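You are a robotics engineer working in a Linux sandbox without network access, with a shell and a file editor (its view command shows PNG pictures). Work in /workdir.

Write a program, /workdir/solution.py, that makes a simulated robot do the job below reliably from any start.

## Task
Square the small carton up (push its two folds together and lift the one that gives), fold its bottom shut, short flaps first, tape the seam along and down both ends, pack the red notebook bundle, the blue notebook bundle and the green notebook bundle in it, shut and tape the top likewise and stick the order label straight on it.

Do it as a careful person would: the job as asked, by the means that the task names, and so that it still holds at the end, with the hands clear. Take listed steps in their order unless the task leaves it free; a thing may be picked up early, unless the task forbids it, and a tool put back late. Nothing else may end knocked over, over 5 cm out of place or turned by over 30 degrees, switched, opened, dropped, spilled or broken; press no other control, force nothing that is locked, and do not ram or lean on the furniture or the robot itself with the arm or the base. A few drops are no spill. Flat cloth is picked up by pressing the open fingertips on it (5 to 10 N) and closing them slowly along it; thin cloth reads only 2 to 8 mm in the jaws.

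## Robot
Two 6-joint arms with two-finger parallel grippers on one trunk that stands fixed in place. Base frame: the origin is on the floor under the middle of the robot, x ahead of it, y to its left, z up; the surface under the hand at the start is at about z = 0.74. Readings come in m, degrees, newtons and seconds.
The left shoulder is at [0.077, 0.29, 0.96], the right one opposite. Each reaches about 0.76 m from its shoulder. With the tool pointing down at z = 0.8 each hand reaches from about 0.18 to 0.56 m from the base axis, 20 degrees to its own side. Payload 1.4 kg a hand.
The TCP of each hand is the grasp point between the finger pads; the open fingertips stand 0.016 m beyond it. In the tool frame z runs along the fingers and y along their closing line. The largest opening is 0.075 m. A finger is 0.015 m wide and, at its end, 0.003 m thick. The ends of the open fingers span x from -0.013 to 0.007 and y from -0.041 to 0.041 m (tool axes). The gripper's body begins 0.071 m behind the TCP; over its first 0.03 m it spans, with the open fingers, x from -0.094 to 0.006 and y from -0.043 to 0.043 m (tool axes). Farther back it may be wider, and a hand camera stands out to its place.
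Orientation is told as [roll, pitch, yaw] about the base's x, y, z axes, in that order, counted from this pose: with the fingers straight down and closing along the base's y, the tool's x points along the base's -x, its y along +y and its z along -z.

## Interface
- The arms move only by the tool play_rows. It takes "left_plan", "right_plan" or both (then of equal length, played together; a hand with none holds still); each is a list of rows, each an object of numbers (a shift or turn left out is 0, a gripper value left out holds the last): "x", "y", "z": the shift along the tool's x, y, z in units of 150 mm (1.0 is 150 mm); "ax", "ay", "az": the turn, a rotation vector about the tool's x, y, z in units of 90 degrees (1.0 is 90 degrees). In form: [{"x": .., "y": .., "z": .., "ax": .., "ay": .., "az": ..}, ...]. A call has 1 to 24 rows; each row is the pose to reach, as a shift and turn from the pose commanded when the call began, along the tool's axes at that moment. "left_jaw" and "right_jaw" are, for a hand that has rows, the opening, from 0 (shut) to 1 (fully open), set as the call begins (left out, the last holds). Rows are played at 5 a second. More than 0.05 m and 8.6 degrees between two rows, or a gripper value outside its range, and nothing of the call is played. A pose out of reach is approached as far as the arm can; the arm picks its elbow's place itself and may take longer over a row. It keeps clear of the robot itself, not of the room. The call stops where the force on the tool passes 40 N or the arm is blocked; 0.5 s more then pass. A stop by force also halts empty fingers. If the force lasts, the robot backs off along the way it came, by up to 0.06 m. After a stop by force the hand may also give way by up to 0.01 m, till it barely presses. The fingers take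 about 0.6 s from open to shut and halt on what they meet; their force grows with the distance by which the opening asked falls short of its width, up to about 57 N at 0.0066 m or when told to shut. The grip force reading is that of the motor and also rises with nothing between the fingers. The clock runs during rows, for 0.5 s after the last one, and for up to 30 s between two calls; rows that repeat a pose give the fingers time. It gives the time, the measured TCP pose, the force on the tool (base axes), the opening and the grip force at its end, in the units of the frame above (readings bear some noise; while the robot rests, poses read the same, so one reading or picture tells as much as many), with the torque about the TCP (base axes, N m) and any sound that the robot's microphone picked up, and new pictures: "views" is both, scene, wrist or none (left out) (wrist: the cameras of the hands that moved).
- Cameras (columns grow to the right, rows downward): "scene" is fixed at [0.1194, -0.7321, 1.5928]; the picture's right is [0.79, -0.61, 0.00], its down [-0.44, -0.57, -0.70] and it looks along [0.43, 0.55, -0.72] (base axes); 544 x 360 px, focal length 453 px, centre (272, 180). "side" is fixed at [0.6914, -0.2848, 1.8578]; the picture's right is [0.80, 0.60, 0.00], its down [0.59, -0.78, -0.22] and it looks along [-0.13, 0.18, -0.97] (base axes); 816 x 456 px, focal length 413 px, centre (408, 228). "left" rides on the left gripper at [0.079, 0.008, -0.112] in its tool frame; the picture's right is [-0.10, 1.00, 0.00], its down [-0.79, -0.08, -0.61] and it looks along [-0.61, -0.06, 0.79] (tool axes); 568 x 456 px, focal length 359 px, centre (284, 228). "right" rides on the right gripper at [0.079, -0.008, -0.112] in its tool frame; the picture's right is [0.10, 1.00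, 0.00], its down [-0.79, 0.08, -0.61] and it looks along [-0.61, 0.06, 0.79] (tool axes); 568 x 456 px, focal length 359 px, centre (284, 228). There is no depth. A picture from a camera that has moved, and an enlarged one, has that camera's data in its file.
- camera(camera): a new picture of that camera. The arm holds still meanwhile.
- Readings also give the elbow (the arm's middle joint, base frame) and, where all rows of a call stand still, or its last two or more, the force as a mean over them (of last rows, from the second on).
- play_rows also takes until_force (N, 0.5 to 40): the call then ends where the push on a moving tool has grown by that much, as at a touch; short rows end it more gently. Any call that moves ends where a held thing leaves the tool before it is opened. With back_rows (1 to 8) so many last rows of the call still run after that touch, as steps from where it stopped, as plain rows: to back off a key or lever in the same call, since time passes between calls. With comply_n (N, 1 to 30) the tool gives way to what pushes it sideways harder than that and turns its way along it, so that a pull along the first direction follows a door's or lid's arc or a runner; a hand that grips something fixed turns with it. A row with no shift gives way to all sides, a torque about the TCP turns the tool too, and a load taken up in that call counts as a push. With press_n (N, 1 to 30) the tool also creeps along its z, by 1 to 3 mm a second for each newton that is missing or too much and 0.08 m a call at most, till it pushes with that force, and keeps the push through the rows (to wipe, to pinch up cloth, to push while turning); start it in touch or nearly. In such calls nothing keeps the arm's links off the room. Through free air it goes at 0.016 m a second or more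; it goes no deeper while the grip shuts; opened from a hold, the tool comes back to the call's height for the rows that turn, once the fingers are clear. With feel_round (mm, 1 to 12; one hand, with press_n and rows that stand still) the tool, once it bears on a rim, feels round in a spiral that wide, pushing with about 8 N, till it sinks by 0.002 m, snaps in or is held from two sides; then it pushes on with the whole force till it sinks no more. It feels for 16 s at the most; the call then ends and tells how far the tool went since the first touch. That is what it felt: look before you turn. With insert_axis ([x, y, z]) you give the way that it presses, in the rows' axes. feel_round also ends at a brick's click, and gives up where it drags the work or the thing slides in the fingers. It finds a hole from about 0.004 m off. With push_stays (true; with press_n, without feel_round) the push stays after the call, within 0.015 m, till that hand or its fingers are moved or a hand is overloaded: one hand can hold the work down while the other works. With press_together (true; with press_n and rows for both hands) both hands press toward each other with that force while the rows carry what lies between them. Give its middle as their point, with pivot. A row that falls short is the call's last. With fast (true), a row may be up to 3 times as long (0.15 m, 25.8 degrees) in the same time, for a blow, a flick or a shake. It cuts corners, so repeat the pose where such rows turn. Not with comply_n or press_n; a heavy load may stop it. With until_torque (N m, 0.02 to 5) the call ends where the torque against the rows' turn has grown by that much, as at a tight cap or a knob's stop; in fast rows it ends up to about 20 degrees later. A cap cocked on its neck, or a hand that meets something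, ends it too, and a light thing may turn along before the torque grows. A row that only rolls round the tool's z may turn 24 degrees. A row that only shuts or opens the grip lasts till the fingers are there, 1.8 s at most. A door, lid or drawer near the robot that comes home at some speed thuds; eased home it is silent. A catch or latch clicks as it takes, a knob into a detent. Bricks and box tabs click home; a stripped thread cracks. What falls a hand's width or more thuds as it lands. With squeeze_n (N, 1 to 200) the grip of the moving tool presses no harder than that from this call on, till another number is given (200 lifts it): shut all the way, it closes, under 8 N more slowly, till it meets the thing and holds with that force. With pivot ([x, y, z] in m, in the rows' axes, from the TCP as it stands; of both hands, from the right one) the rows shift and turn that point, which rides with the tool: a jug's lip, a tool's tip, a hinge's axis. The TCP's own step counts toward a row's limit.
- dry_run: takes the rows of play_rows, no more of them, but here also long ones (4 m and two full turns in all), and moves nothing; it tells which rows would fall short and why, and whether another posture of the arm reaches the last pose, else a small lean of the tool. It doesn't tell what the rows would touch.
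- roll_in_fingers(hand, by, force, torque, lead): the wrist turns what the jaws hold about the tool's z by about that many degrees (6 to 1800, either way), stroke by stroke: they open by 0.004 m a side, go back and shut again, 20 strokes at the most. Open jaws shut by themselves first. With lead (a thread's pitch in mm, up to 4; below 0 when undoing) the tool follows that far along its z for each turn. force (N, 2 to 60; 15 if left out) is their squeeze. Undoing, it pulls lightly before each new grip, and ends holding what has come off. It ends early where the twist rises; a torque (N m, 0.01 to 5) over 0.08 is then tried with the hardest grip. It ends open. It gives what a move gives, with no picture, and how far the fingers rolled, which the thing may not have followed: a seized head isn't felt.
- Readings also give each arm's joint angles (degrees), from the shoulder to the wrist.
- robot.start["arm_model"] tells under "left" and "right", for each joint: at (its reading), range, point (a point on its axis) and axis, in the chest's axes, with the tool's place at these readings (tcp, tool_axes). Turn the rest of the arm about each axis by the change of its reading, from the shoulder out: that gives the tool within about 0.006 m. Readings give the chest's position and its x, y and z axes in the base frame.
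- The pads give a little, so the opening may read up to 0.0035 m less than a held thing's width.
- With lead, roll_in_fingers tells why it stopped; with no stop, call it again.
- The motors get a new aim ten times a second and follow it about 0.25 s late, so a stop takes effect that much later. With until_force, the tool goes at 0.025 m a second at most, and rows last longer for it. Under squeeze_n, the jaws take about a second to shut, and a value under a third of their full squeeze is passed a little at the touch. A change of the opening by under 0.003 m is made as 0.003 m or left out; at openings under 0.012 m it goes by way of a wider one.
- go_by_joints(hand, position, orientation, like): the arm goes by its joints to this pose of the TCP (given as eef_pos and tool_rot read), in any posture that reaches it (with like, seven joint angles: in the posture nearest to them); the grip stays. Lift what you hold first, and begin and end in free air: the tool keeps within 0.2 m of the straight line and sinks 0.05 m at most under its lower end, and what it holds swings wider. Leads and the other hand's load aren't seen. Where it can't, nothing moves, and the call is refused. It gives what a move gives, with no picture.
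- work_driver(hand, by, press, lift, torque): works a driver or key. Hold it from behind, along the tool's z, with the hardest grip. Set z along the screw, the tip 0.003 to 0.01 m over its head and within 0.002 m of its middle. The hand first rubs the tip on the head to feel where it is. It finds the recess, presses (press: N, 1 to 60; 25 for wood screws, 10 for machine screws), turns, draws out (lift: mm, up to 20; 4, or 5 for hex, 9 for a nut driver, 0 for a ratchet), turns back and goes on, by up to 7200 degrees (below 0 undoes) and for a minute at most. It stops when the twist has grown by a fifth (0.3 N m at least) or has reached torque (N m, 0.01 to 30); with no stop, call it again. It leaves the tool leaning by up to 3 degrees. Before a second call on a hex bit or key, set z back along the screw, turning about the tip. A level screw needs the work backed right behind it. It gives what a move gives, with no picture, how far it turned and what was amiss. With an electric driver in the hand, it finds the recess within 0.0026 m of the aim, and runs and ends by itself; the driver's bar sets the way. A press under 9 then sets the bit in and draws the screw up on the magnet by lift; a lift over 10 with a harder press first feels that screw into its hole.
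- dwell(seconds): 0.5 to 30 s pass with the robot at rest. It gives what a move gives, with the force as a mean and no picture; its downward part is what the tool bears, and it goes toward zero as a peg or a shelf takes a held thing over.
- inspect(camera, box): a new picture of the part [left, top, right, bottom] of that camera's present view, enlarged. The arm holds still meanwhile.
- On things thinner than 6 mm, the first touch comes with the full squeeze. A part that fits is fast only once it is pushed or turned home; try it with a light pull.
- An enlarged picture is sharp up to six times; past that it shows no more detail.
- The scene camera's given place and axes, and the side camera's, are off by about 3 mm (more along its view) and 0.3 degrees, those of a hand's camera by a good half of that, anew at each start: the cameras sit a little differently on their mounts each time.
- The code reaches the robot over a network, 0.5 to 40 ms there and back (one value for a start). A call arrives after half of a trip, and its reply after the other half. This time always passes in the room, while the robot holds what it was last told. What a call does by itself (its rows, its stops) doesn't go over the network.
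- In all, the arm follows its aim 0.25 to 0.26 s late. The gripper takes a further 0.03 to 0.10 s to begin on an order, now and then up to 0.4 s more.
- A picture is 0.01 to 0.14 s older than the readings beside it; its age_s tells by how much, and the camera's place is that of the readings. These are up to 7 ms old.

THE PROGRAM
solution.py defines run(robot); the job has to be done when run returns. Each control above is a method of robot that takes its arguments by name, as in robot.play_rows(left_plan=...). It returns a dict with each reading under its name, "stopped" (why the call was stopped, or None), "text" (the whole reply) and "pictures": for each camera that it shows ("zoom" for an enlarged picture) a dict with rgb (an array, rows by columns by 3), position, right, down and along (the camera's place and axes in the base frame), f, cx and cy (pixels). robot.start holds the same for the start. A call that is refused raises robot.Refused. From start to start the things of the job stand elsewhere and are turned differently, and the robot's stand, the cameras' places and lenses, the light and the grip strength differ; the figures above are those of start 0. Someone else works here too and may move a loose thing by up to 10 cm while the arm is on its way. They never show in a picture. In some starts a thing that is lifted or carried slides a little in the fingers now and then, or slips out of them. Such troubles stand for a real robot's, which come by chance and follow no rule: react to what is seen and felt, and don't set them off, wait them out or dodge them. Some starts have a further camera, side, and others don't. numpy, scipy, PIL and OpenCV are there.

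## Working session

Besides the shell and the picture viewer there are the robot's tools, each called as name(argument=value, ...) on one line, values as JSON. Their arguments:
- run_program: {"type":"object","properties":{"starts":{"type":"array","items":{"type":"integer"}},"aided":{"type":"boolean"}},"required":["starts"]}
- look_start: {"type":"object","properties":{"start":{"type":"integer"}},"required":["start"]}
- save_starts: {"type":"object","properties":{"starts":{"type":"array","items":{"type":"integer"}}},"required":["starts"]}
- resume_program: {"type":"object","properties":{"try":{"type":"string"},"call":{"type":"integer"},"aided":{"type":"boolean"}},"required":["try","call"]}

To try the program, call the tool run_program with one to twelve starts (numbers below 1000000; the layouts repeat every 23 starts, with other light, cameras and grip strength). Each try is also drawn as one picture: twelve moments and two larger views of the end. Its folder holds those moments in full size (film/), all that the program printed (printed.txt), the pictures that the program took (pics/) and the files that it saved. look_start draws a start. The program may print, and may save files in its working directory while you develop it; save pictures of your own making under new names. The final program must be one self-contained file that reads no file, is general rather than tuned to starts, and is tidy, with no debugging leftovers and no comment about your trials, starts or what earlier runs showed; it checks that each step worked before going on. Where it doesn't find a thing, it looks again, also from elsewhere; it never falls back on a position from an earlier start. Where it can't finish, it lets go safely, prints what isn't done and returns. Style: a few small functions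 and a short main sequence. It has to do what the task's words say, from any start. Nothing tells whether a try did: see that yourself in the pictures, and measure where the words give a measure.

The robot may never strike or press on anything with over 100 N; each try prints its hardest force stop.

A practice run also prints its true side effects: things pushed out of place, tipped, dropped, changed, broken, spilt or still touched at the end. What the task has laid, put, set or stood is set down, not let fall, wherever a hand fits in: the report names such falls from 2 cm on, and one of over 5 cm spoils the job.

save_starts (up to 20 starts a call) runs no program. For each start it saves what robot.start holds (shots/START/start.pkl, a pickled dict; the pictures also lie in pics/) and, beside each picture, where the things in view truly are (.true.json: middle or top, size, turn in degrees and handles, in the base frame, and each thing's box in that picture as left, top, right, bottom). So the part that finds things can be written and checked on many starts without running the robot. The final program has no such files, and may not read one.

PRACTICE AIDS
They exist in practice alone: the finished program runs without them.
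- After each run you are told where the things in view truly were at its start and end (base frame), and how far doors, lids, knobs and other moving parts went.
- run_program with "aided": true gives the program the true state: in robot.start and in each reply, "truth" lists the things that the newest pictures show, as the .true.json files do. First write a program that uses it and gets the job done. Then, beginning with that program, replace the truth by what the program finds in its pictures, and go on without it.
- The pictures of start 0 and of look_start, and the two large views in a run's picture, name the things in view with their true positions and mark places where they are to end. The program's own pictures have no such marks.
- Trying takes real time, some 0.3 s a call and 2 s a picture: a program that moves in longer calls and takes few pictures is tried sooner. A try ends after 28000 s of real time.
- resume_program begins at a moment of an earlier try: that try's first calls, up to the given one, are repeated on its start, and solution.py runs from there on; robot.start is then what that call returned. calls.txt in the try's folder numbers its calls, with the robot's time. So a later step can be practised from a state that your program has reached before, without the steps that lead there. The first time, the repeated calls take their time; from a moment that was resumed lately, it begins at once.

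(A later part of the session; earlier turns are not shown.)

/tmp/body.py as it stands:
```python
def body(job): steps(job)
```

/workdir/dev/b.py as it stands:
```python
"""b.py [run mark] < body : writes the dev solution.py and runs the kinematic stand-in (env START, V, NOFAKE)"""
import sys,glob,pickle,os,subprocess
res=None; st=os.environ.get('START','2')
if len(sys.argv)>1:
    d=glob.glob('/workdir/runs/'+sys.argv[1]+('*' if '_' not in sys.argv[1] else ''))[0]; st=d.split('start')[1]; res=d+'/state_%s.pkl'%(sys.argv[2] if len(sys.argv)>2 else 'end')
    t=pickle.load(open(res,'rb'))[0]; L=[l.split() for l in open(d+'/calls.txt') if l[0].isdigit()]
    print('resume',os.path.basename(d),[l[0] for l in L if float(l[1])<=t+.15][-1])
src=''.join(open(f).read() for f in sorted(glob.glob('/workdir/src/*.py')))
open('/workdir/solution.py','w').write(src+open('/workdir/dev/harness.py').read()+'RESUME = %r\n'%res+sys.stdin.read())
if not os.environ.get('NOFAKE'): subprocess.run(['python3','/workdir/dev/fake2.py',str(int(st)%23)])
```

```bash
cd /workdir && cat src/6_carton.py src/8_tape.py
```

```text
# ---------------------------------------------------------------- making up the carton

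LYING = rot(Y, -90)
OPEN, SPRUNG, SHUT = (0, 0, 0, 0), (50, 90, 50, 90), (90, 90, 90, 90)
Stance = namedtuple("Stance", "upper lower lying", defaults=(False,))


def carton_views(job, middle, aside=0.3):
    """Views of the carton from the hands, each from its own side, and from the fixed cameras."""
    places = {"left": np.array([0.27, min(middle[1] + aside, 0.2), 1.17]), "right": np.array([0.24, middle[1] - aside, 1.17])}
    return [job.eyes.look(name, place, middle) for name, place in places.items()] + job.eyes.enlarged(middle, 0.26)


def fit_carton(views, guess, stance):
    """The carton's place and skew, near the guess; and how sure that is."""
    def middle(x, y, yaw, skew):
        return on_table(x, y, yaw) @ (Pose(HALF_WIDTH * cos(skew) * Z, LYING) if stance.lying else
                                      Pose((HALF_HEIGHT + FLAP * cos(stance.lower)) * Z))

    def shape(*values):
        return middle(*values).at(carton_plates(values[3], stance.upper, stance.lower))

    guesses = [*guess.p[:2], guess.yaw, 0] + block(*[(-0.08, -0.04, 0, 0.04, 0.08)] * 2, (-15, 0, 15), (0,))
    masks = [ndimage.binary_fill_holes(view.shows(CARD)) for view in views]
    values, sureness = fit_shape(views, masks, shape, guesses, (0.01, 0.01, 4, 4))
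    for _ in range(2 if stance.upper == OPEN else 0):
        filled = [mask | (view.covered([middle(*values).at(MOUTH)]) > 0) for view, mask in zip(views, masks)]
        values, sureness = fit_shape(views, filled, shape, [values], (0.004, 0.004, 2, 2))
    return values, sureness


def find_carton(job, guess, *stances):
    """Finds the carton in one of these stances, or as it last stood. False if it is in none of them."""
    for aside in (0.3, 0.22):
        job.views = carton_views(job, guess.p + 0.09 * Z, aside)
        fits = [(*fit_carton(job.views, guess, stance), stance) for stance in stances or [job.stance]]
        values, sureness, stance = max(fits, key=lambda fit: fit[1])
        guess = on_table(*values[:3])
        if sureness > 0.8:
            job.carton, job.skew, job.stance = guess, values[3], stance
            return True
    return False


def expect_carton(job, guess, *stances):
    if not find_carton(job, guess, *stances):
        raise Failed("the carton does not stand as it should")


def squeezing(left, right, force, down=0.0):
    """Aims with which the two fingertips push toward each other."""
    line = unit(right.p - left.p)
    return left.pushing(force * line - down * Z), right.pushing(-force * line - down * Z)


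def span(hands):
    return norm(hands.left.now.p - hands.right.now.p)


def touch_folds(job, left, right, force, gap=0.004):
    """Brings both hands down on the table beside the flat carton and squeezes it.

    The gap between the right hand's fingers sets how high its leading fingertip meets the fold.
    """
    hands, along = job.hands, job.flat.R[:, 1]
    hands.swing("left", left.shifted(0.13 * Z), left_jaw=0)
    hands.swing("right", right.shifted(0.13 * Z), right_jaw=gap)
    hands.go(left.shifted(0.02 * Z), right.shifted(0.02 * Z))
    left, right = (aim.shifted(-0.003 * Z).pushing(-1.5 * Z) for aim in (left, right))
    hands.both([(left, right), (left.shifted(-0.015 * along), right.shifted(0.03 * along))], step=0.006)
    left, right = Pose(hands.left.now.p, left.R), Pose(hands.right.now.p, right.R)
    hands.go(*squeezing(left, right, force, down=1))
    return left, right


def leave_folds(job, left, right):
    job.hands.both([(left.shifted([0, 0.015, up]), right.shifted([0, -0.015, up])) for up in (0, 0.13)])


def find_flat(job):
    for aside in (0.3, 0.22):
        place, sureness = fit_flat(carton_views(job, job.flat.p, aside))
        job.flat = on_table(*place)
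        if sureness > SURE:
            return job.flat
    raise Failed("the flat carton is not to be seen")


def slide_flat(job, goal):
    """Slides the flat carton to the goal by its two folded edges."""
    def easiest(name, x):
        aims = [Pose(job.flat.at([x, SIDE[name] * 0.207, 0]), pointing(-SIDE[name] * roll, pitch, job.flat.yaw / 2 + yaw))
                for roll, yaw, pitch in product((30, 20), (0, 20, -20), (0, -15, -30))]
        return min(((awkwardness(job, name, aim), aim) for aim in aims), key=lambda choice: choice[0])

    choices = min(([easiest(name, x) for name in SIDE] for x in (-0.02, -0.09)), key=lambda pair: pair[0][0] + pair[1][0])
    left, right = touch_folds(job, choices[0][1], choices[1][1], 4)
    log('slide', span(job.hands), [c[0] for c in choices])
    left = goal @ Pose(job.flat.local(left.p), pointing(-30))
    right = goal @ Pose(job.flat.local(right.p), pointing(30))
    job.hands.go(*squeezing(left, right, 4), step=0.012)
    log('slid', span(job.hands))
    leave_folds(job, left, right)
    job.flat = goal


def open_up(job, gap):
    """Pushes the folds together and lifts the one that gives.

    Tells how much farther apart the fingertips are than the folds; nothing if the carton stayed flat.
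    """
    hands, flat = job.hands, job.flat
    left, right = touch_folds(job, flat @ Pose(np.array([-0.015, 0.207, 0]), pointing(-32, 0, 15)),
                              flat @ Pose(np.array([-0.015, -0.213, 0]), pointing(45, 0, -20)), 6, gap)
    shut = span(hands)
    for force, lift in ((8, 0.035), (12, 0.035), (16, 0.04), (12, 0.08)):
        hands.go(*squeezing(left, right.shifted(flat.R @ [0, 3.3 * lift ** 2, lift]), force), step=0.006)
        log(force, span(hands) - shut)
    if 0.008 < shut - span(hands) < 0.04:
        return shut - 0.382
    hands.go(*squeezing(left, right, 5), step=0.01)
    leave_folds(job, left, right)


def bend_past_square(job, place, slack):
    """Goes on pushing the folds together, on the way to that place, so that the carton springs back to square."""
    hands, height = job.hands, job.hands.left.aim.p[2] - TABLE

    def opened(where, angle, force, lift=0.0, roll=52):
        tipped = where @ Pose(np.array([-0.015, -0.11, height + lift]), rot(X, 0.75 * max(0, angle - 100)))
        left, right = tipped.at([(0, 0.22, 0), (0, -0.16 * cos(angle), 0.16 * sin(angle))])
        return squeezing(Pose(left, where.R @ pointing(-roll, 0, 15)),
                         Pose(right + slack * unit(right - left), where.R @ pointing(45, 0, -20)), force)

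    start = job.flat @ Pose(0.08 * Y)
    hands.both([opened(start, 45, 8, roll=32), opened(start.toward(place, 0.3), 65, 5, 0.008, roll=32),
                opened(place, 85, 3, 0.008), opened(place, 100, 2)], step=0.012)
    hands.both([opened(place, 120, 2), opened(place, 135, 2), opened(place, 135, 5)], step=0.01, wait=15)
    log('135')
    hands.both([opened(place, 120, 2), opened(place, 100, 1), opened(place, 85, 0)], step=0.01)
    log('85')
    hands.go(*(arm.aim @ Pose(-0.04 * Z) for arm in (hands.left, hands.right)), step=0.01)
    hands.go(hands.left.aim.shifted([0, 0.03, 0.2]), hands.right.aim.shifted([0, -0.03, 0.06]))


def roll_carton(job, edge, goal, axle, turn, pitches):
    """Holds the end walls between two fingertips and tips the carton about an edge, which goes to the goal meanwhile.

    axle: where the fingertips hold it, from the edge; pitches: those of the hands at the start and at the end.
    """
    hands = job.hands

    def held(t, force, gap=0.004, lift=0.0, down=0.0):
        base = edge.toward(goal, min(1, t / 0.7))
        middle = base @ Pose(rot(Y, turn * t) @ axle + lift * Z)
        pitch = np.interp(t, (0, 0.72), pitches)
        return squeezing(Pose(middle.at((HALF_LENGTH + gap) * Y), pointing(-35, pitch, base.yaw)),
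                         Pose(middle.at((-HALF_LENGTH - gap) * Y), pointing(35, pitch, min(base.yaw, 10))), force, down)

    for name, aim in zip(SIDE, held(0, 0, 0.07, 0.25 - axle[2])):
        hands.swing(name, aim, **{name + "_jaw": 0})
    hands.both([held(0, 0, 0.06, 0.04), held(0, 0, 0.025)])
    for name in SIDE:
        hands.settle(name)
    hands.both([held(0, 0), held(0, 5)], step=0.008)
    log('axle', span(hands))
    hands.both([held(t, 5, lift=0.01 + 0.02 * t) for t in np.linspace(0.05, 0.72, 8)], step=0.012)
    log('65')
    hands.both([held(t, 5, down=2) for t in np.linspace(0.72, 1, 6)], step=0.012)
    log('90')
    hands.both([held(1, 0), held(1, 0, 0.03)], step=0.008)
    hands.both([held(1, 0, 0.06, 0.03), held(1, 0, 0.07, 0.25 - (rot(Y, turn) @ axle)[2])])


def carry_by_flaps(job, goal):
    """Takes the carton by its two short flaps and sets it down square at the goal."""
    hands, height = job.hands, job.lid.p[2] - TABLE + 0.05

    def held(place, lift, skew=0.0):
        return [place @ Pose(np.array([0, side * (HALF_LENGTH - 0.004), height + lift]), pointing(0, -38, skew))
                for side in SIDE.values()]

    for name, aim in zip(SIDE, held(job.carton, 0.06, job.skew)):
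        hands.swing(name, aim, **{name + "_jaw": 0.06})
    hands.go(*held(job.carton, 0, job.skew), step=0.015)
    for name in SIDE:
        hands.settle(name)
    hands.go(*held(job.carton, 0, job.skew), left_jaw=0, right_jaw=0, wait=3)
    log('flaps', hands.left.width, hands.right.width)
    hands.both([held(job.carton, 0.012), held(goal, 0.012)], step=0.015)
    for name in SIDE:
        hands.settle(name)
    hands.go(*held(goal, -0.002), step=0.005)
    log('down')
    hands.go(*held(goal, -0.002), left_jaw=0.04, right_jaw=0.04, wait=2)
    hands.go(*held(goal, 0.06))
    expect_carton(job, goal)


def work_place(job, x, y, yaw=0.0, inset=0.095):
    """A place in front of the robot, moved ahead if it is less than the inset from the table's edge."""
    return on_table(max(x, job.near_edge + inset), y, yaw)


def turn_carton(job, goal):
    """Slides the carton to the goal, with its end walls between two fingertips."""
    hands, start = job.hands, job.carton

    def held(t, force=0.0, gap=0.004, rise=0.0):
        place = start.toward(goal, t).shifted((job.lid.p[2] - TABLE - 0.028 + rise) * Z)
        return squeezing(place @ Pose((HALF_LENGTH + gap) * Y, pointing(-32, -18)),
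                         place @ Pose(-(HALF_LENGTH + gap) * Y, pointing(29, -22 - 0.6 * place.yaw)), force)

    for name, aim in zip(SIDE, held(0, 0, 0.04, 0.11)):
        hands.swing(name, aim, **{name + "_jaw": 0})
    hands.go(*held(0, 0, 0.025))
    for name in SIDE:
        hands.settle(name)
    hands.both([held(0)] + [held(t, 5 if job.bundles else 10) for t in np.linspace(0, 1, 9)], step=0.01)
    log('turned')
    hands.both([held(1), held(1, 0, 0.025), held(1, 0, 0.04, 0.11)], step=0.015)
    expect_carton(job, goal)


def move_carton(job, goal):
    for _ in range(3):
        if job.carton.steps_to(goal, 0.025, 6) < 1:
            return
        turn_carton(job, goal)
    if job.carton.steps_to(goal, 0.05, 12) > 1:
        raise Failed("the carton would not slide")


def square_up(job):
    place = work_place(job, 0.385, -0.22, inset=0.05)
    if job.flat.p[1] > place.p[1] - 0.03:
        move_gun(job, gun_stand(job))
    for _ in range(4):
        if find_flat(job).steps_to(place, 0.03, 8) < 1:
            break
        slide_flat(job, place)
    else:
        raise Failed("the flat carton would not slide")
    move_gun(job, gun_stand(job))
    mark('slid')
    open_flat(job)


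def open_flat(job):
    place = work_place(job, 0.43, -0.24)
    for gap in (0.008, 0.005, 0.009, 0.0065, 0):
        find_flat(job)
        slack = open_up(job, gap)
        if slack is not None:
            bend_past_square(job, place, slack)
            if find_carton(job, place, Stance(OPEN, 0, lying=True)):
                return
    raise Failed("the carton would not open")


def tip_over(job, stance, place, edges, axle, pitches):
    """Tips the carton into that stance at that place; edges: how far ahead of its middle it turns, before and after."""
    for _ in range(3):
        roll_carton(job, job.carton @ Pose(edges[0] * X), place @ Pose(edges[1] * X), np.array(axle), 90 * np.sign(edges[0]), pitches)
        expect_carton(job, place, stance, job.stance)
        if job.stance == stance:
            return
    raise Failed("the carton would not tip over")


def stand_upside_down(job):
    tip_over(job, Stance(OPEN, 0), work_place(job, 0.385, -0.12), (HALF_HEIGHT + FLAP, -HALF_WIDTH), (-0.17, 0, 0.092), (-68, 4))
    carry_by_flaps(job, work_place(job, 0.38, -0.05))


# ---------------------------------------------------------------- taping

END = HALF_LENGTH + ROLLER
TAPING_GRIP = gun_grip(0.19, 20, 180)


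def taping_place(job):
    """Where the right hand can roll the gun along the whole seam, clear of the label feeder."""
    place = work_place(job, 0.47, -0.125, 52)
    return place.shifted(1.3 * min(0, place.local(job.label.at(FEEDER))[:, 0].min() - 0.1) * Y)


def rolling(lid, along, height, lean, ahead=0.0, down=0.0):
    """The aim that has the gun's roller in line with the seam and its handle leaning ahead."""
    gun = axes(-X, -cos(lean) * Z - sin(lean) * Y)
    return lid @ Pose(np.array([0, along, height]), gun @ TAPING_GRIP.R, ahead * Y - down * Z)


def astride_seam(lid, down, height=0.006):
    """The aim at which the left hand has one finger on each long flap."""
    return lid @ Pose(np.array([0, 0.03, height]), from_end(1, 32), -down * Z)


def beside_seam(lid, down, height=0.004):
    return lid @ Pose(np.array([0.06, 0.05, height]), pointing(-55, -35, -82), -down * Z)


def bring_gun(job, lid):
    arm = job.hands.right
    take_gun(job, job.gun @ TAPING_GRIP)
    arm.carry(FINGERTIP + TAPING_GRIP.local(GUN_ROLLER), arm.weight, arm.weight_at)
    job.hands.go(right=gun_way(job, lid) + [rolling(lid, -END - 0.02, -0.058, 2)])


def gun_way(job, lid):
    """Aims for the roller that keep the gun low over the table, from its stand till it is upright by the carton."""
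    def turned(yaw, pitch):
        middle = work_place(job, 0.43, lid.p[1] - 0.38, yaw, inset=0.07)
        return middle @ Pose((0.065 + 0.12 * sin(pitch)) * Z, rot(Y, pitch)) @ Pose(-GUN_MIDDLE)

    guns = job.gun.shifted(0.035 * Z), turned(70, 0), turned(110, 22), turned(170, 58), turned(lid.yaw + 165, 90)
    beside = rolling(lid @ Pose(-0.1 * X), -END - 0.035, TABLE + 0.06 - lid.p[2], 8)
    return [gun @ Pose(GUN_ROLLER, TAPING_GRIP.R) for gun in guns] + [beside]


def lay_gun_down(job, lid):
    hands = job.hands
    hands.go(right=[rolling(lid, END + 0.05, 0.04, 15), rolling(lid, 0.05, 0.05, 10), rolling(lid @ Pose(-0.1 * X), -END - 0.035, 0.04, 8)]
             + gun_way(job, lid)[::-1])
    hands.right.carry(FINGERTIP, hands.right.weight, hands.right.weight_at)
    set_down(job, "right", job.gun @ TAPING_GRIP)


def hold_flaps_down(job, lid):
    job.hands.swing("left", astride_seam(lid, 0, 0.085), left_jaw=0.066)
    job.hands.settle("left")
    job.hands.go(left=[astride_seam(lid, 0, 0.045), astride_seam(lid, 5, 0.015), astride_seam(lid, 17)], step=0.01)


def tape_first_end(job, lid):
    """Rolls tape up the far end and onto the seam. Tells where the lid then is."""
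    hands = job.hands
    hands.settle("right")
    for height in (-0.058, -0.035, -0.012):
        hands.go(right=rolling(lid, -END, height, 2, 5), step=0.008)
        gunrep('wall', lid)
        lid = lid @ Pose(max(0, lid.local(hands.right.now.p)[1] + END) * Y)
    hands.go(right=[rolling(lid, -END, -0.008, 2), rolling(lid, -END, 0.022, 5), rolling(lid, -0.105, 0.022, 8),
                    rolling(lid, -0.1, ROLLER, 8, 0, 7), rolling(lid, -0.06, ROLLER, 2, 2, 7)], step=0.008)
    gunrep('top', lid)
    return lid


def tape_seam_and_second_end(job, lid):
    """Steadies the carton beside the seam, rolls on along it and down the near end, and cuts the tape."""
    hands = job.hands
    hands.go(left=[astride_seam(lid, 0), astride_seam(lid, 0, 0.03)])
    hands.go(left=beside_seam(lid, 0, 0.03), left_jaw=0)
    hands.go(left=[beside_seam(lid, 0), beside_seam(lid, 16)], step=0.01)
    hands.go(right=[rolling(lid, 0.04, ROLLER, 15, 1.5, 7), rolling(lid, 0.098, ROLLER, 40, 0.5, 7.5)], step=0.012)
    gunrep('far', lid)
    hands.go(right=[rolling(lid, 0.105, ROLLER, 42), rolling(lid, END + 0.008, 0.012, 46), rolling(lid, END + 0.006, -0.025, 46)], step=0.006)
    gunrep('edge', lid)
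    for height in (-0.026, -0.046, -0.066):
        hands.go(right=rolling(lid, END, height, 44, -5), step=0.008)
        gunrep('wall', lid)
        lid = lid @ Pose(min(0, lid.local(hands.right.now.p)[1] - END) * Y)
    aside = lid @ Pose(0.03 * X)
    hands.go(right=[rolling(lid, END, -0.066, 44), rolling(lid, END + 0.02, -0.07, 32), rolling(aside, END + 0.09, -0.07, 15)], step=0.01)
    gunrep('cut', lid)
    return lid


def tape_seen(job):
    """Whether the last views show a band of stronger colour along the seam and down both ends."""
    line = [(0, y, 0.003) for y in (-0.09, -0.03, 0.03, 0.09)] + [(0, side * HALF_LENGTH, -0.025) for side in (-1, 1)]
    points = job.lid.at(np.array(line)[:, None] + np.outer((-0.055, -0.008, 0.008, 0.055), X))
    strengths = np.array([view.sample(abs(view.tint), points) for view in job.views])
    log('tape', np.fmax.reduce(strengths[..., 1:3].min(2) - strengths[..., ::3].mean(2)), job.hands.heard)
    return np.all(np.fmax.reduce(strengths[..., 1:3].min(2) - strengths[..., ::3].mean(2)) > 0.08)


def tape(job, afterward):
    """Tapes the upper seam, and turns the carton to where it is needed afterward."""
    for _ in range(4):
        move_carton(job, taping_place(job))
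        mark('turned%d' % job.stance.lower)
        move_gun(job, gun_stand(job))
        lid = job.lid.shifted(0.002 * Z)
        hold_flaps_down(job, lid)
        with minding_gun(job):
            bring_gun(job, lid)
            lid = tape_seam_and_second_end(job, tape_first_end(job, lid))
            lay_gun_down(job, lid)
        job.hands.go(left=[job.hands.left.aim.pushing(ZERO).shifted(up * Z) for up in (0, 0.08)])
        with suppress(Failed):
            move_gun(job, gun_stand(job))
        expect_carton(job, job.carton, job.stance._replace(upper=SHUT), job.stance._replace(upper=SPRUNG))
        if job.stance.upper == SHUT:
            move_carton(job, afterward)
            if tape_seen(job):
                return
    raise Failed("the tape does not hold")


def tape_bottom(job):
    tape(job, work_place(job, 0.37, -0.16))


def tape_top(job):
    tape(job, labelling_place(job))
```

```bash
cd /workdir && cat src/9_pack.py dev/harness.py dev/sum.sh
```

```text
# ---------------------------------------------------------------- packing

def stand_upright(job):
    """Tips the carton toward the robot, twice."""
    tip_over(job, Stance(SHUT, 0, lying=True), work_place(job, 0.44, -0.2), (-HALF_WIDTH, HALF_HEIGHT + FLAP), (0.126, 0, 0.144), (0, -55))
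    tip_over(job, Stance(OPEN, 90), work_place(job, 0.40, -0.16), (-HALF_HEIGHT, HALF_WIDTH), (0.093, 0, 0.097), (0, -55))
    carry_by_flaps(job, work_place(job, 0.37, -0.035, inset=0.05))


def pack_bundles(job):
    rest(job, "right")
    for colour, slot in zip(BUNDLE_COLOURS, (-0.052, 0.002, 0.056)):
        despite_slips(job, colour, partial(pack, slot=slot))
    expect_carton(job, job.carton)


def pack(job, colour, slot):
    """Stands a bundle across the carton, that far from its middle."""
    hands = job.hands

    def inside(along, lift):
        return bundle_grip(job.carton @ Pose(np.array([0, along, BUNDLE_HEIGHT + 0.008 + lift])))

    hands.go(left=hands.left.aim.shifted(0.22 * Z))
    hands.swing("left", inside(0.03, 0.215))
    hands.settle("left")
    hands.go(left=[inside(0.03, 0.14), inside(slot, 0.11)], step=0.015)
    hands.settle("left")
    set_down(job, "left", inside(slot, 0), 0.052)
    for along, lift in ((0.03, 0.17), (-0.01, 0.2)):
        hands.go(left=inside(along, lift))
        view = job.eyes.take("left")
        patches = blobs(view, view.shows(BUNDLE_COLOURS[colour]), BUNDLE_HEIGHT + 0.008)
        if np.any(norm(patches - job.carton.at(slot * Y)[:2]) < 0.05):
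            del job.bundles[colour]
            return
    raise Failed(f"the {colour} bundle is not in the carton")


# ---------------------------------------------------------------- labelling

LABEL_SPOT = Pose(np.array([0.034, 0, 0.003]), rot(Z, -90))


def labelling_place(job):
    """Where the carton is clear of the hand that takes the label."""
    return work_place(job, 0.41, min(-0.25, job.label.at([-0.16, -0.1, 0])[1] - 0.18), 10)


def label_grip(label, tilt=22):
    """The aim that has the label's near end between an upper and a lower finger."""
    return label @ Pose(-0.04 * X, axes(cos(tilt) * X - sin(tilt) * Z, Y))


def label_on_feeder(job):
    place, sureness = fit_label(job.eyes.take("left"))
    log('feeder', sureness, norm(place.p - job.label.p))
    return sureness > 0.6 and norm(place.p - job.label.p) < 0.03


def take_label(job):
    hands = job.hands
    for _ in range(3):
        label = find_label(job, job.label.p)
        aim, back = label_grip(label), -label.R[:, 0]
        above = aim.shifted(0.04 * back + 0.16 * Z)
        hands.swing("left", above, left_jaw=0.035)
        label_on_feeder(job)
        for away in (0.04, 0):
            hands.go(left=aim.shifted(away * back), step=0.015)
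            hands.settle("left")
        hands.grip("left", 0)
        hands.go(left=aim.shifted(0.02 * back + 0.03 * Z), step=0.006)
        hands.go(left=above, step=0.012)
        if not label_on_feeder(job):
            return
    raise Failed("the order label does not come off its feeder")


def on_label(spot, along, force=0.0, height=0.004):
    return spot @ Pose(np.array([along, 0, height]), rot(Z, 90) @ from_end(-1, 25), -force * Z)


def dabs(spot, places):
    return [on_label(spot, along, force, height) for along in places
            for force, height in ((0, 0.015), (0, 0.002), (7, 0.002), (7, 0.002), (0, 0.004), (0, 0.015))]


def stick_label(job, spot):
    """Lays the label on from its free end, holds it down with the right hand, lets go of it and presses it on."""
    hands = job.hands

    def laid(angle):
        return label_grip(spot @ Pose(0.097 * np.array([1 - cos(angle), 0, sin(angle)])))

    hands.swing("left", laid(38).shifted(0.05 * Z))
    hands.go(left=laid(38).shifted(0.015 * Z))
    hands.settle("left")
    hands.go(left=[laid(angle) for angle in (38, 28, 18, 7)], step=0.005)
    hands.swing("right", on_label(spot, 0.045, 0, 0.06), right_jaw=0.04)
    hands.go(right=dabs(spot, (0.045, 0.028))[:-2], step=0.008)
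    hands.grip("left", 0.012)
    hands.go(left=laid(7).shifted(spot.R @ [-0.05, 0, 0.005]), step=0.004)
    hands.go(left=laid(7).shifted(spot.R @ [-0.14, 0, 0.08]))
    hands.go(right=[on_label(spot, 0.028, 0, 0.015)] + dabs(spot, (0.014, 0, -0.014, -0.028, -0.04, -0.052, 0.038, 0.052)), step=0.008)
    hands.go(right=on_label(spot, 0.06, 0, 0.08))
    log('rubbed', tr('order label'))


def label_seen(job, spot):
    """Whether one of the last views shows a pale oblong that lies straight at the spot."""
    guesses = [*spot.p[:2], spot.yaw] + block(*[np.linspace(-0.03, 0.03, 11)] * 2, (-8, 0, 8))
    fits = [climb(partial(contrast, view, -abs(view.tint), across_rim(LABEL, (0.002, 0.005)), height=spot.p[2] - TABLE),
                  guesses, (0.003, 0.003, 2)) for view in job.views]
    log('labelled', [(round(wrap(place[2] - spot.yaw)), round(float(sureness), 2)) for place, sureness in fits])
    return any(sureness > 0.5 and abs(wrap(place[2] - spot.yaw)) < 5 for place, sureness in fits)


def label_carton(job):
    rest(job, "right")
    take_label(job)
    stick_label(job, job.lid @ LABEL_SPOT)
    expect_carton(job, job.carton)
    if not label_seen(job, job.lid @ LABEL_SPOT):
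        raise Failed("the order label is not straight on the carton")


# ---------------------------------------------------------------- the job

def put_gun_back(job):
    rest(job, "left")
    move_gun(job, job.gun_home)
    rest(job, "right")


def let_go_safely(job):
    """Lowers what a hand still carries till it bears on something, and takes both hands away."""
    for name in SIDE:
        arm = job.hands[name]
        with suppress(Failed, job.hands.robot.Refused):
            if arm.weight:
                job.hands.go(**{name: Pose(np.r_[arm.aim.p[:2], TABLE + 0.01], arm.aim.R)}, step=0.005, until_force=10)
        with suppress(Failed, job.hands.robot.Refused):
            let_go(job, name)


STEPS = ((survey, "finding the things"), (make_room, "making room"), (square_up, "squaring the carton up"),
         (stand_upside_down, "standing it on its head"), (shut_flaps, "folding its bottom"), (tape_bottom, "taping its bottom"),
         (stand_upright, "standing it upright"), (pack_bundles, "packing the bundles"), (shut_flaps, "folding its top"),
         (tape_top, "taping its top"), (label_carton, "labelling it"), (put_gun_back, "putting the tape gun back"))


def run(robot):
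    job = Job(robot)
    for done, (step, _) in enumerate(STEPS):
        try:
            step(job)
        except (Failed, robot.Refused) as trouble:
            let_go_safely(job)
            print(f"Stopped: {trouble}. Not done: {', '.join(what for _, what in STEPS[done:])}.")
            return
    print("The carton is packed, taped and labelled.")

# ======== dev harness ========
import pickle, glob, os, sys, traceback
np.set_printoptions(precision=3, suppress=True, linewidth=170)
class Tap:
    """passes calls on, keeps the last reply and the truth"""
    def __init__(s, robot): s.r = robot; s.start = robot.start; s.Refused = robot.Refused; s.last = robot.start; s.truth = {}; s.eat(robot.start)
    def eat(s, r):
        s.last = r; s.fresh = r.get('truth') or []; s.time = r.get('time', vars(s).get('time', 0))
        for t in s.fresh: s.truth[t['name']] = t
        if 'time' in r: vars(s).setdefault('hist', []).append((s.time, [f.name for f in traceback.extract_stack() if 'solution' in f.filename][2:-2], s.fresh, {k: v for k, v in r.items() if k.startswith(('left_', 'right_', 'heard'))}))
        for k in r:
            if 'reach' in k or 'leant' in k or (k == 'heard' and set(str(r[k])) - set('rip, ')) or 'stopped in' in k: print('  NOTE %.0f' % s.time, k[:24], str(r[k])[:150], r.get('stopped'))
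    def __getattr__(s, k):
        def call(**kw): r = getattr(s.r, k)(**kw); s.eat(r); return r
        return call
    def __reduce__(s): return (str, ('robot',))
def hinges(T): return ' '.join(''.join(w[0] if w != 'back' else 'k' for w in t['name'].split()[2:]) + '=%d' % t['now'] for t in sorted(T, key=lambda t: t['name']) if 'now' in t and abs(t['now']) > 2.9 and 'right wall' not in t['name'] and 'back wall' not in t['name'])
def tr(name): return TAP.truth.get(name)
def true_carton():
    T = {t['name']: t for t in TAP.fresh}
    for a, b in (('small carton left wall', 'small carton right wall'), ('small carton', 'small carton back wall')):
        if a in T and b in T: return (np.array(T[a]['centre']) + T[b]['centre']) / 2
def now(tag='', hands=''):
    t = next((t for t in TAP.fresh if t['name'] == 'small carton'), None)
    print(tag, hinges(TAP.fresh), true_carton(), t and (t['yaw'] + 90, t['tilt']), *['%s %s e%s F%s' % (h[0], JOB.hands[h].now.p, ((JOB.hands[h].now.p - JOB.hands[h].aim.p) * 1e3).round(), JOB.hands[h].force.round()) for h in SIDE if h[0] in hands])
def snap(P, rad=.2, cam='side'):
    v = JOB.eyes.view(cam, JOB.eyes.fixed[cam]); m, k = v.pixels(np.array(P)), v.f * rad / norm(P - v.pose.p)
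    TAP.inspect(camera=cam, box=np.clip([m - k, m + k], 0, v.light.shape[::-1]).astype(int).ravel().tolist())
def run(robot):
    global TAP, JOB
    TAP = Tap(robot)
    if RESUME:
        JOB = loadjob(RESUME); JOB.hands.robot = JOB.eyes.robot = TAP
    else: JOB = Job(TAP)
    out = sys.stdout; real = type(robot).__name__ != 'Fake'
    if real: sys.stdout = open('log.txt', 'w', buffering=1)
    try: body(JOB)
    except Exception as e:
        for f in {out, sys.stdout}: print('FAILED', repr(e), [f.name for f in traceback.extract_tb(e.__traceback__)][2:], traceback.extract_tb(e.__traceback__)[-1].lineno, file=f)
    mark('end'); sys.stdout = out
    if real: pickle.dump(TAP.hist, open('hist.pkl', 'wb'))
def steps(job, first=0, last=99):
    for k, (step, _) in list(enumerate(STEPS))[first:last + 1]: print('==', k, step.__name__, '%.0f' % TAP.time); mark(str(k)); step(job)
def freeze(o):
    if isinstance(o, (Pose, Stance)): return {'__c': type(o).__name__, 'v': tuple(o)}
    if isinstance(o, (Tap, View)): return None
    if type(o).__name__ in ('Job', 'Hands', 'Eyes', 'Arm', 'View'): return {'__c': type(o).__name__, 'v': {k: freeze(v) for k, v in vars(o).items() if not (k == 'hands' and type(o).__name__ == 'Eyes')}}
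    if isinstance(o, dict): return {k: freeze(v) for k, v in o.items()}
    return type(o)(map(freeze, o)) if type(o) in (list, tuple) else o
def thaw(o):
    if isinstance(o, dict) and '__c' in o:
        if o['__c'] in ('Pose', 'Stance'): return globals()[o['__c']](*o['v'])
        x = object.__new__(globals()[o['__c']]); vars(x).update(thaw(o['v'])); return x
    if isinstance(o, dict): return {k: thaw(v) for k, v in o.items()}
    return type(o)(map(thaw, o)) if type(o) in (list, tuple) else o
def mark(name):
    thaw(pickle.loads(pickle.dumps(freeze(JOB))))
    if type(TAP.r).__name__ != 'Fake': pickle.dump((TAP.time, freeze(JOB)), open('state_%s.pkl' % name, 'wb'))
def loadjob(f):
    job = thaw(pickle.load(open(f, 'rb'))[1]); job.eyes.hands = job.hands; return job
# --
def log(*a): now(' '.join('%.4g' % x if isinstance(x, float) else str(x) for x in a), os.environ.get('HANDS', 'lr'))
def spy(name, tell):
    f = globals()[name]
    def g(*a, **k): r = f(*a, **k); print(' ', name, '%.0fs' % TAP.time, *tell(r, *a)); return r
    globals()[name] = g
Arm.adrift = False
def pp(P): return '(%.3f %.3f %.1f)' % (*P.p[:2], P.yaw)
spy('seek', lambda r, *a: (a[2], pp(r)))
spy('sight_gun', lambda r, *a: ('%.2f' % r[1],))
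spy('fit_carton', lambda r, *a: (r[0], '%.2f' % r[1]))
spy('fit_flat', lambda r, *a: r)
spy('calibrate', lambda r, *a: r)
spy('find_carton', lambda r, *a: (pp(JOB.carton), 'skew %.1f' % JOB.skew, r, 'true', true_carton(), [t['yaw'] + 90 for t in TAP.fresh if t['name'] == 'small carton'], hinges(TAP.fresh)))
def obstacles(job): return {k: v for k, v in dict(feeder=(job.label, FEEDER), gun=(job.gun, GUN_ROLL), **{c: (p, BUNDLE) for c, p in job.bundles.items()}).items() if v[0] is not None}
def true_gun(G):
    t = tr('red tape gun')
    def mk(x): return Pose(G.p + x[:3], rot(x[3:], 57.3) @ G.R)
    def res(x):
        P = mk(x); a = P.R[:, 0]
        return np.r_[(P.at([-.137, .06, 0]) - t['centre']) * 1e3, (P.at([-.23, .0435, 0]) - t['handles'][0]) * 1e3, np.degrees(np.arccos(P.R[2, 2])) - t['tilt'], 57 * (a[1] * cos(t['yaw']) - a[0] * sin(t['yaw'])), x[3:] * 30]
    return mk(least_squares(res, np.zeros(6)).x)
def gunrep(tag, lid, pic=False):
    arm = JOB.hands.right; G = arm.now._replace(R=arm.now.R @ gun_grip(.19, 20, 180).R.T)
    if pic: snap(G.p, .12, pic)
    T = true_gun(G @ Pose(-GUN_ROLLER)) @ Pose(GUN_ROLLER) if any(t['name'] == 'red tape gun' for t in TAP.fresh) else G; c = true_carton()
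    print(tag, 'aim', (lid.local(arm.aim.p) * 1e3).round(), 'read', (lid.local(G.p) * 1e3).round(), 'true', (lid.local(T.p) * 1e3).round(), 'n', (T.R[:, 2] @ lid.R).round(2), 'lean %.0f' % np.degrees(np.arctan2(T.R[2, 1], -T.R[2, 0])), 'c', c is not None and (lid.local(c) * 1e3).round(), hinges(TAP.fresh), JOB.hands.heard); JOB.hands.heard = ''
def tgun(t):
    def mk(x,R): return Pose(np.array(t['centre'])+x[:3],rot(x[3:],57.3)@R)@Pose(-np.array([-.137,.06,0]))
    def res(x,R):
        P=mk(x,R); a=P.R[:,0]; h=abs(P.R[2])@[.307,.125,.058]
        return np.r_[x[:3]*1e3,(P.at([-.23,.0435,0])-t['handles'][0])*1e3,np.degrees(np.arccos(np.clip(P.R[2,2],-1,1)))-t['tilt'],57*(a[1]*cos(t['yaw'])-a[0]*sin(t['yaw'])),(h-np.ptp(t['foot_top_z']))*500 if 'foot_top_z' in t else 0,1e3*min(0,P.at(GUN_ROLL)[:,2].min()-.737)]
    S=[(least_squares(res,np.r_[0,0,0,.01,.01,.01],args=(R,),x_scale=[.001]*3+[.1]*3),R) for R in [rot(Z,t['yaw'])@rot(Y,np.degrees(np.arcsin(unit(np.subtract(t['handles'][0],t['centre']))[2])))@rot(X,a*np.clip(t['tilt'],3,177)) for a in (1,-1)]]
    s,R=min(S,key=lambda s:s[0].cost); return mk(s.x,R)
def gunlog(tag):
    JOB.eyes.take('right'); TAP.camera(camera='scene'); t = tr('red tape gun'); G = tgun(t); arm = JOB.hands.right
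    print(tag, 'tcp in gun', (G.local(arm.tool(arm.q).p) * 1e3).round(), 'x', G.R[:, 0].round(2), 'z', G.R[:, 2].round(2), 'nose', G.at(GUN_ROLLER), 'w', arm.width, 'e', ((arm.now.p - arm.aim.p) * 1e3).round(), JOB.hands.heard); JOB.hands.heard = ''
def drop_gun(job, f):
    hands, arm = job.hands, job.hands.right; lid = job.lid
    take_gun(job, job.gun @ TAPING_GRIP); arm.carry(FINGERTIP + TAPING_GRIP.local(GUN_ROLLER), arm.weight, arm.weight_at)
    W = gun_way(job, lid) + [rolling(lid, -END - 0.02, -0.058, 2)]
    if f > 6: W = W[:-1] + [rolling(lid, END + 0.05, 0.04, 15), rolling(lid, 0.05, 0.05, 10), rolling(lid @ Pose(-0.1 * X), -END - 0.035, 0.04, 8)][::-1]
    hands.go(right=W[:int(f) + 1] + [W[int(f)].toward(W[int(f) + 1], f % 1)])
    arm.weight = 0; hands.grip('right', WIDE); arm.carry(); raise Slipped()
SQ = 7
def gunerr(r, *a):
    if not tr('red tape gun'): return ()
    G = tgun(tr('red tape gun')); return 'true mid', G.at(GUN_MIDDLE), '%.0f' % G.yaw, G.R[2].round(2), 'tail err', ((r.at(GUN_TAIL) - G.at(GUN_TAIL)) * 1e3).round(), '%.0f deg' % norm(rotvec(r.R.T @ G.R))
spy('find_gun', gunerr)
#!/bin/bash
# sum.sh runnumber [extra regex]: notes of each start
for d in /workdir/runs/$1_*; do echo "## ${d##*start} $(grep '^==' $d/log.txt | tail -1 | cut -c4-)"; grep -E "^tape|NOTE|slipped|missed|FAILED${2:+|$2}" $d/log.txt | grep -v 'heard snap' | sed -E 's/(rip,? ?)+//g; s/ (kbf|lw|lbf)=.*//; s/ None.*//; s/  +/ /g' | cut -c1-${W:-170}; done
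```

```bash
cd /workdir && python3 dev/b.py < /tmp/body.py 2>&1 | tail -5
```

```text
    relaxed right tape_top>tape>move_carton>turn_carton 7.48 [1272] [ -6.  65.  24.  81.  31. -64.]
    gun table tape_top>tape>bring_gun -17.5 [1455] 
    carton right tape_top>tape>bring_gun -8.9 [1455] 
    carton right tape_top>tape>lay_gun_down 19.3 [1471] 
    feeder left label_carton>take_label 9.76 [1626] 
```

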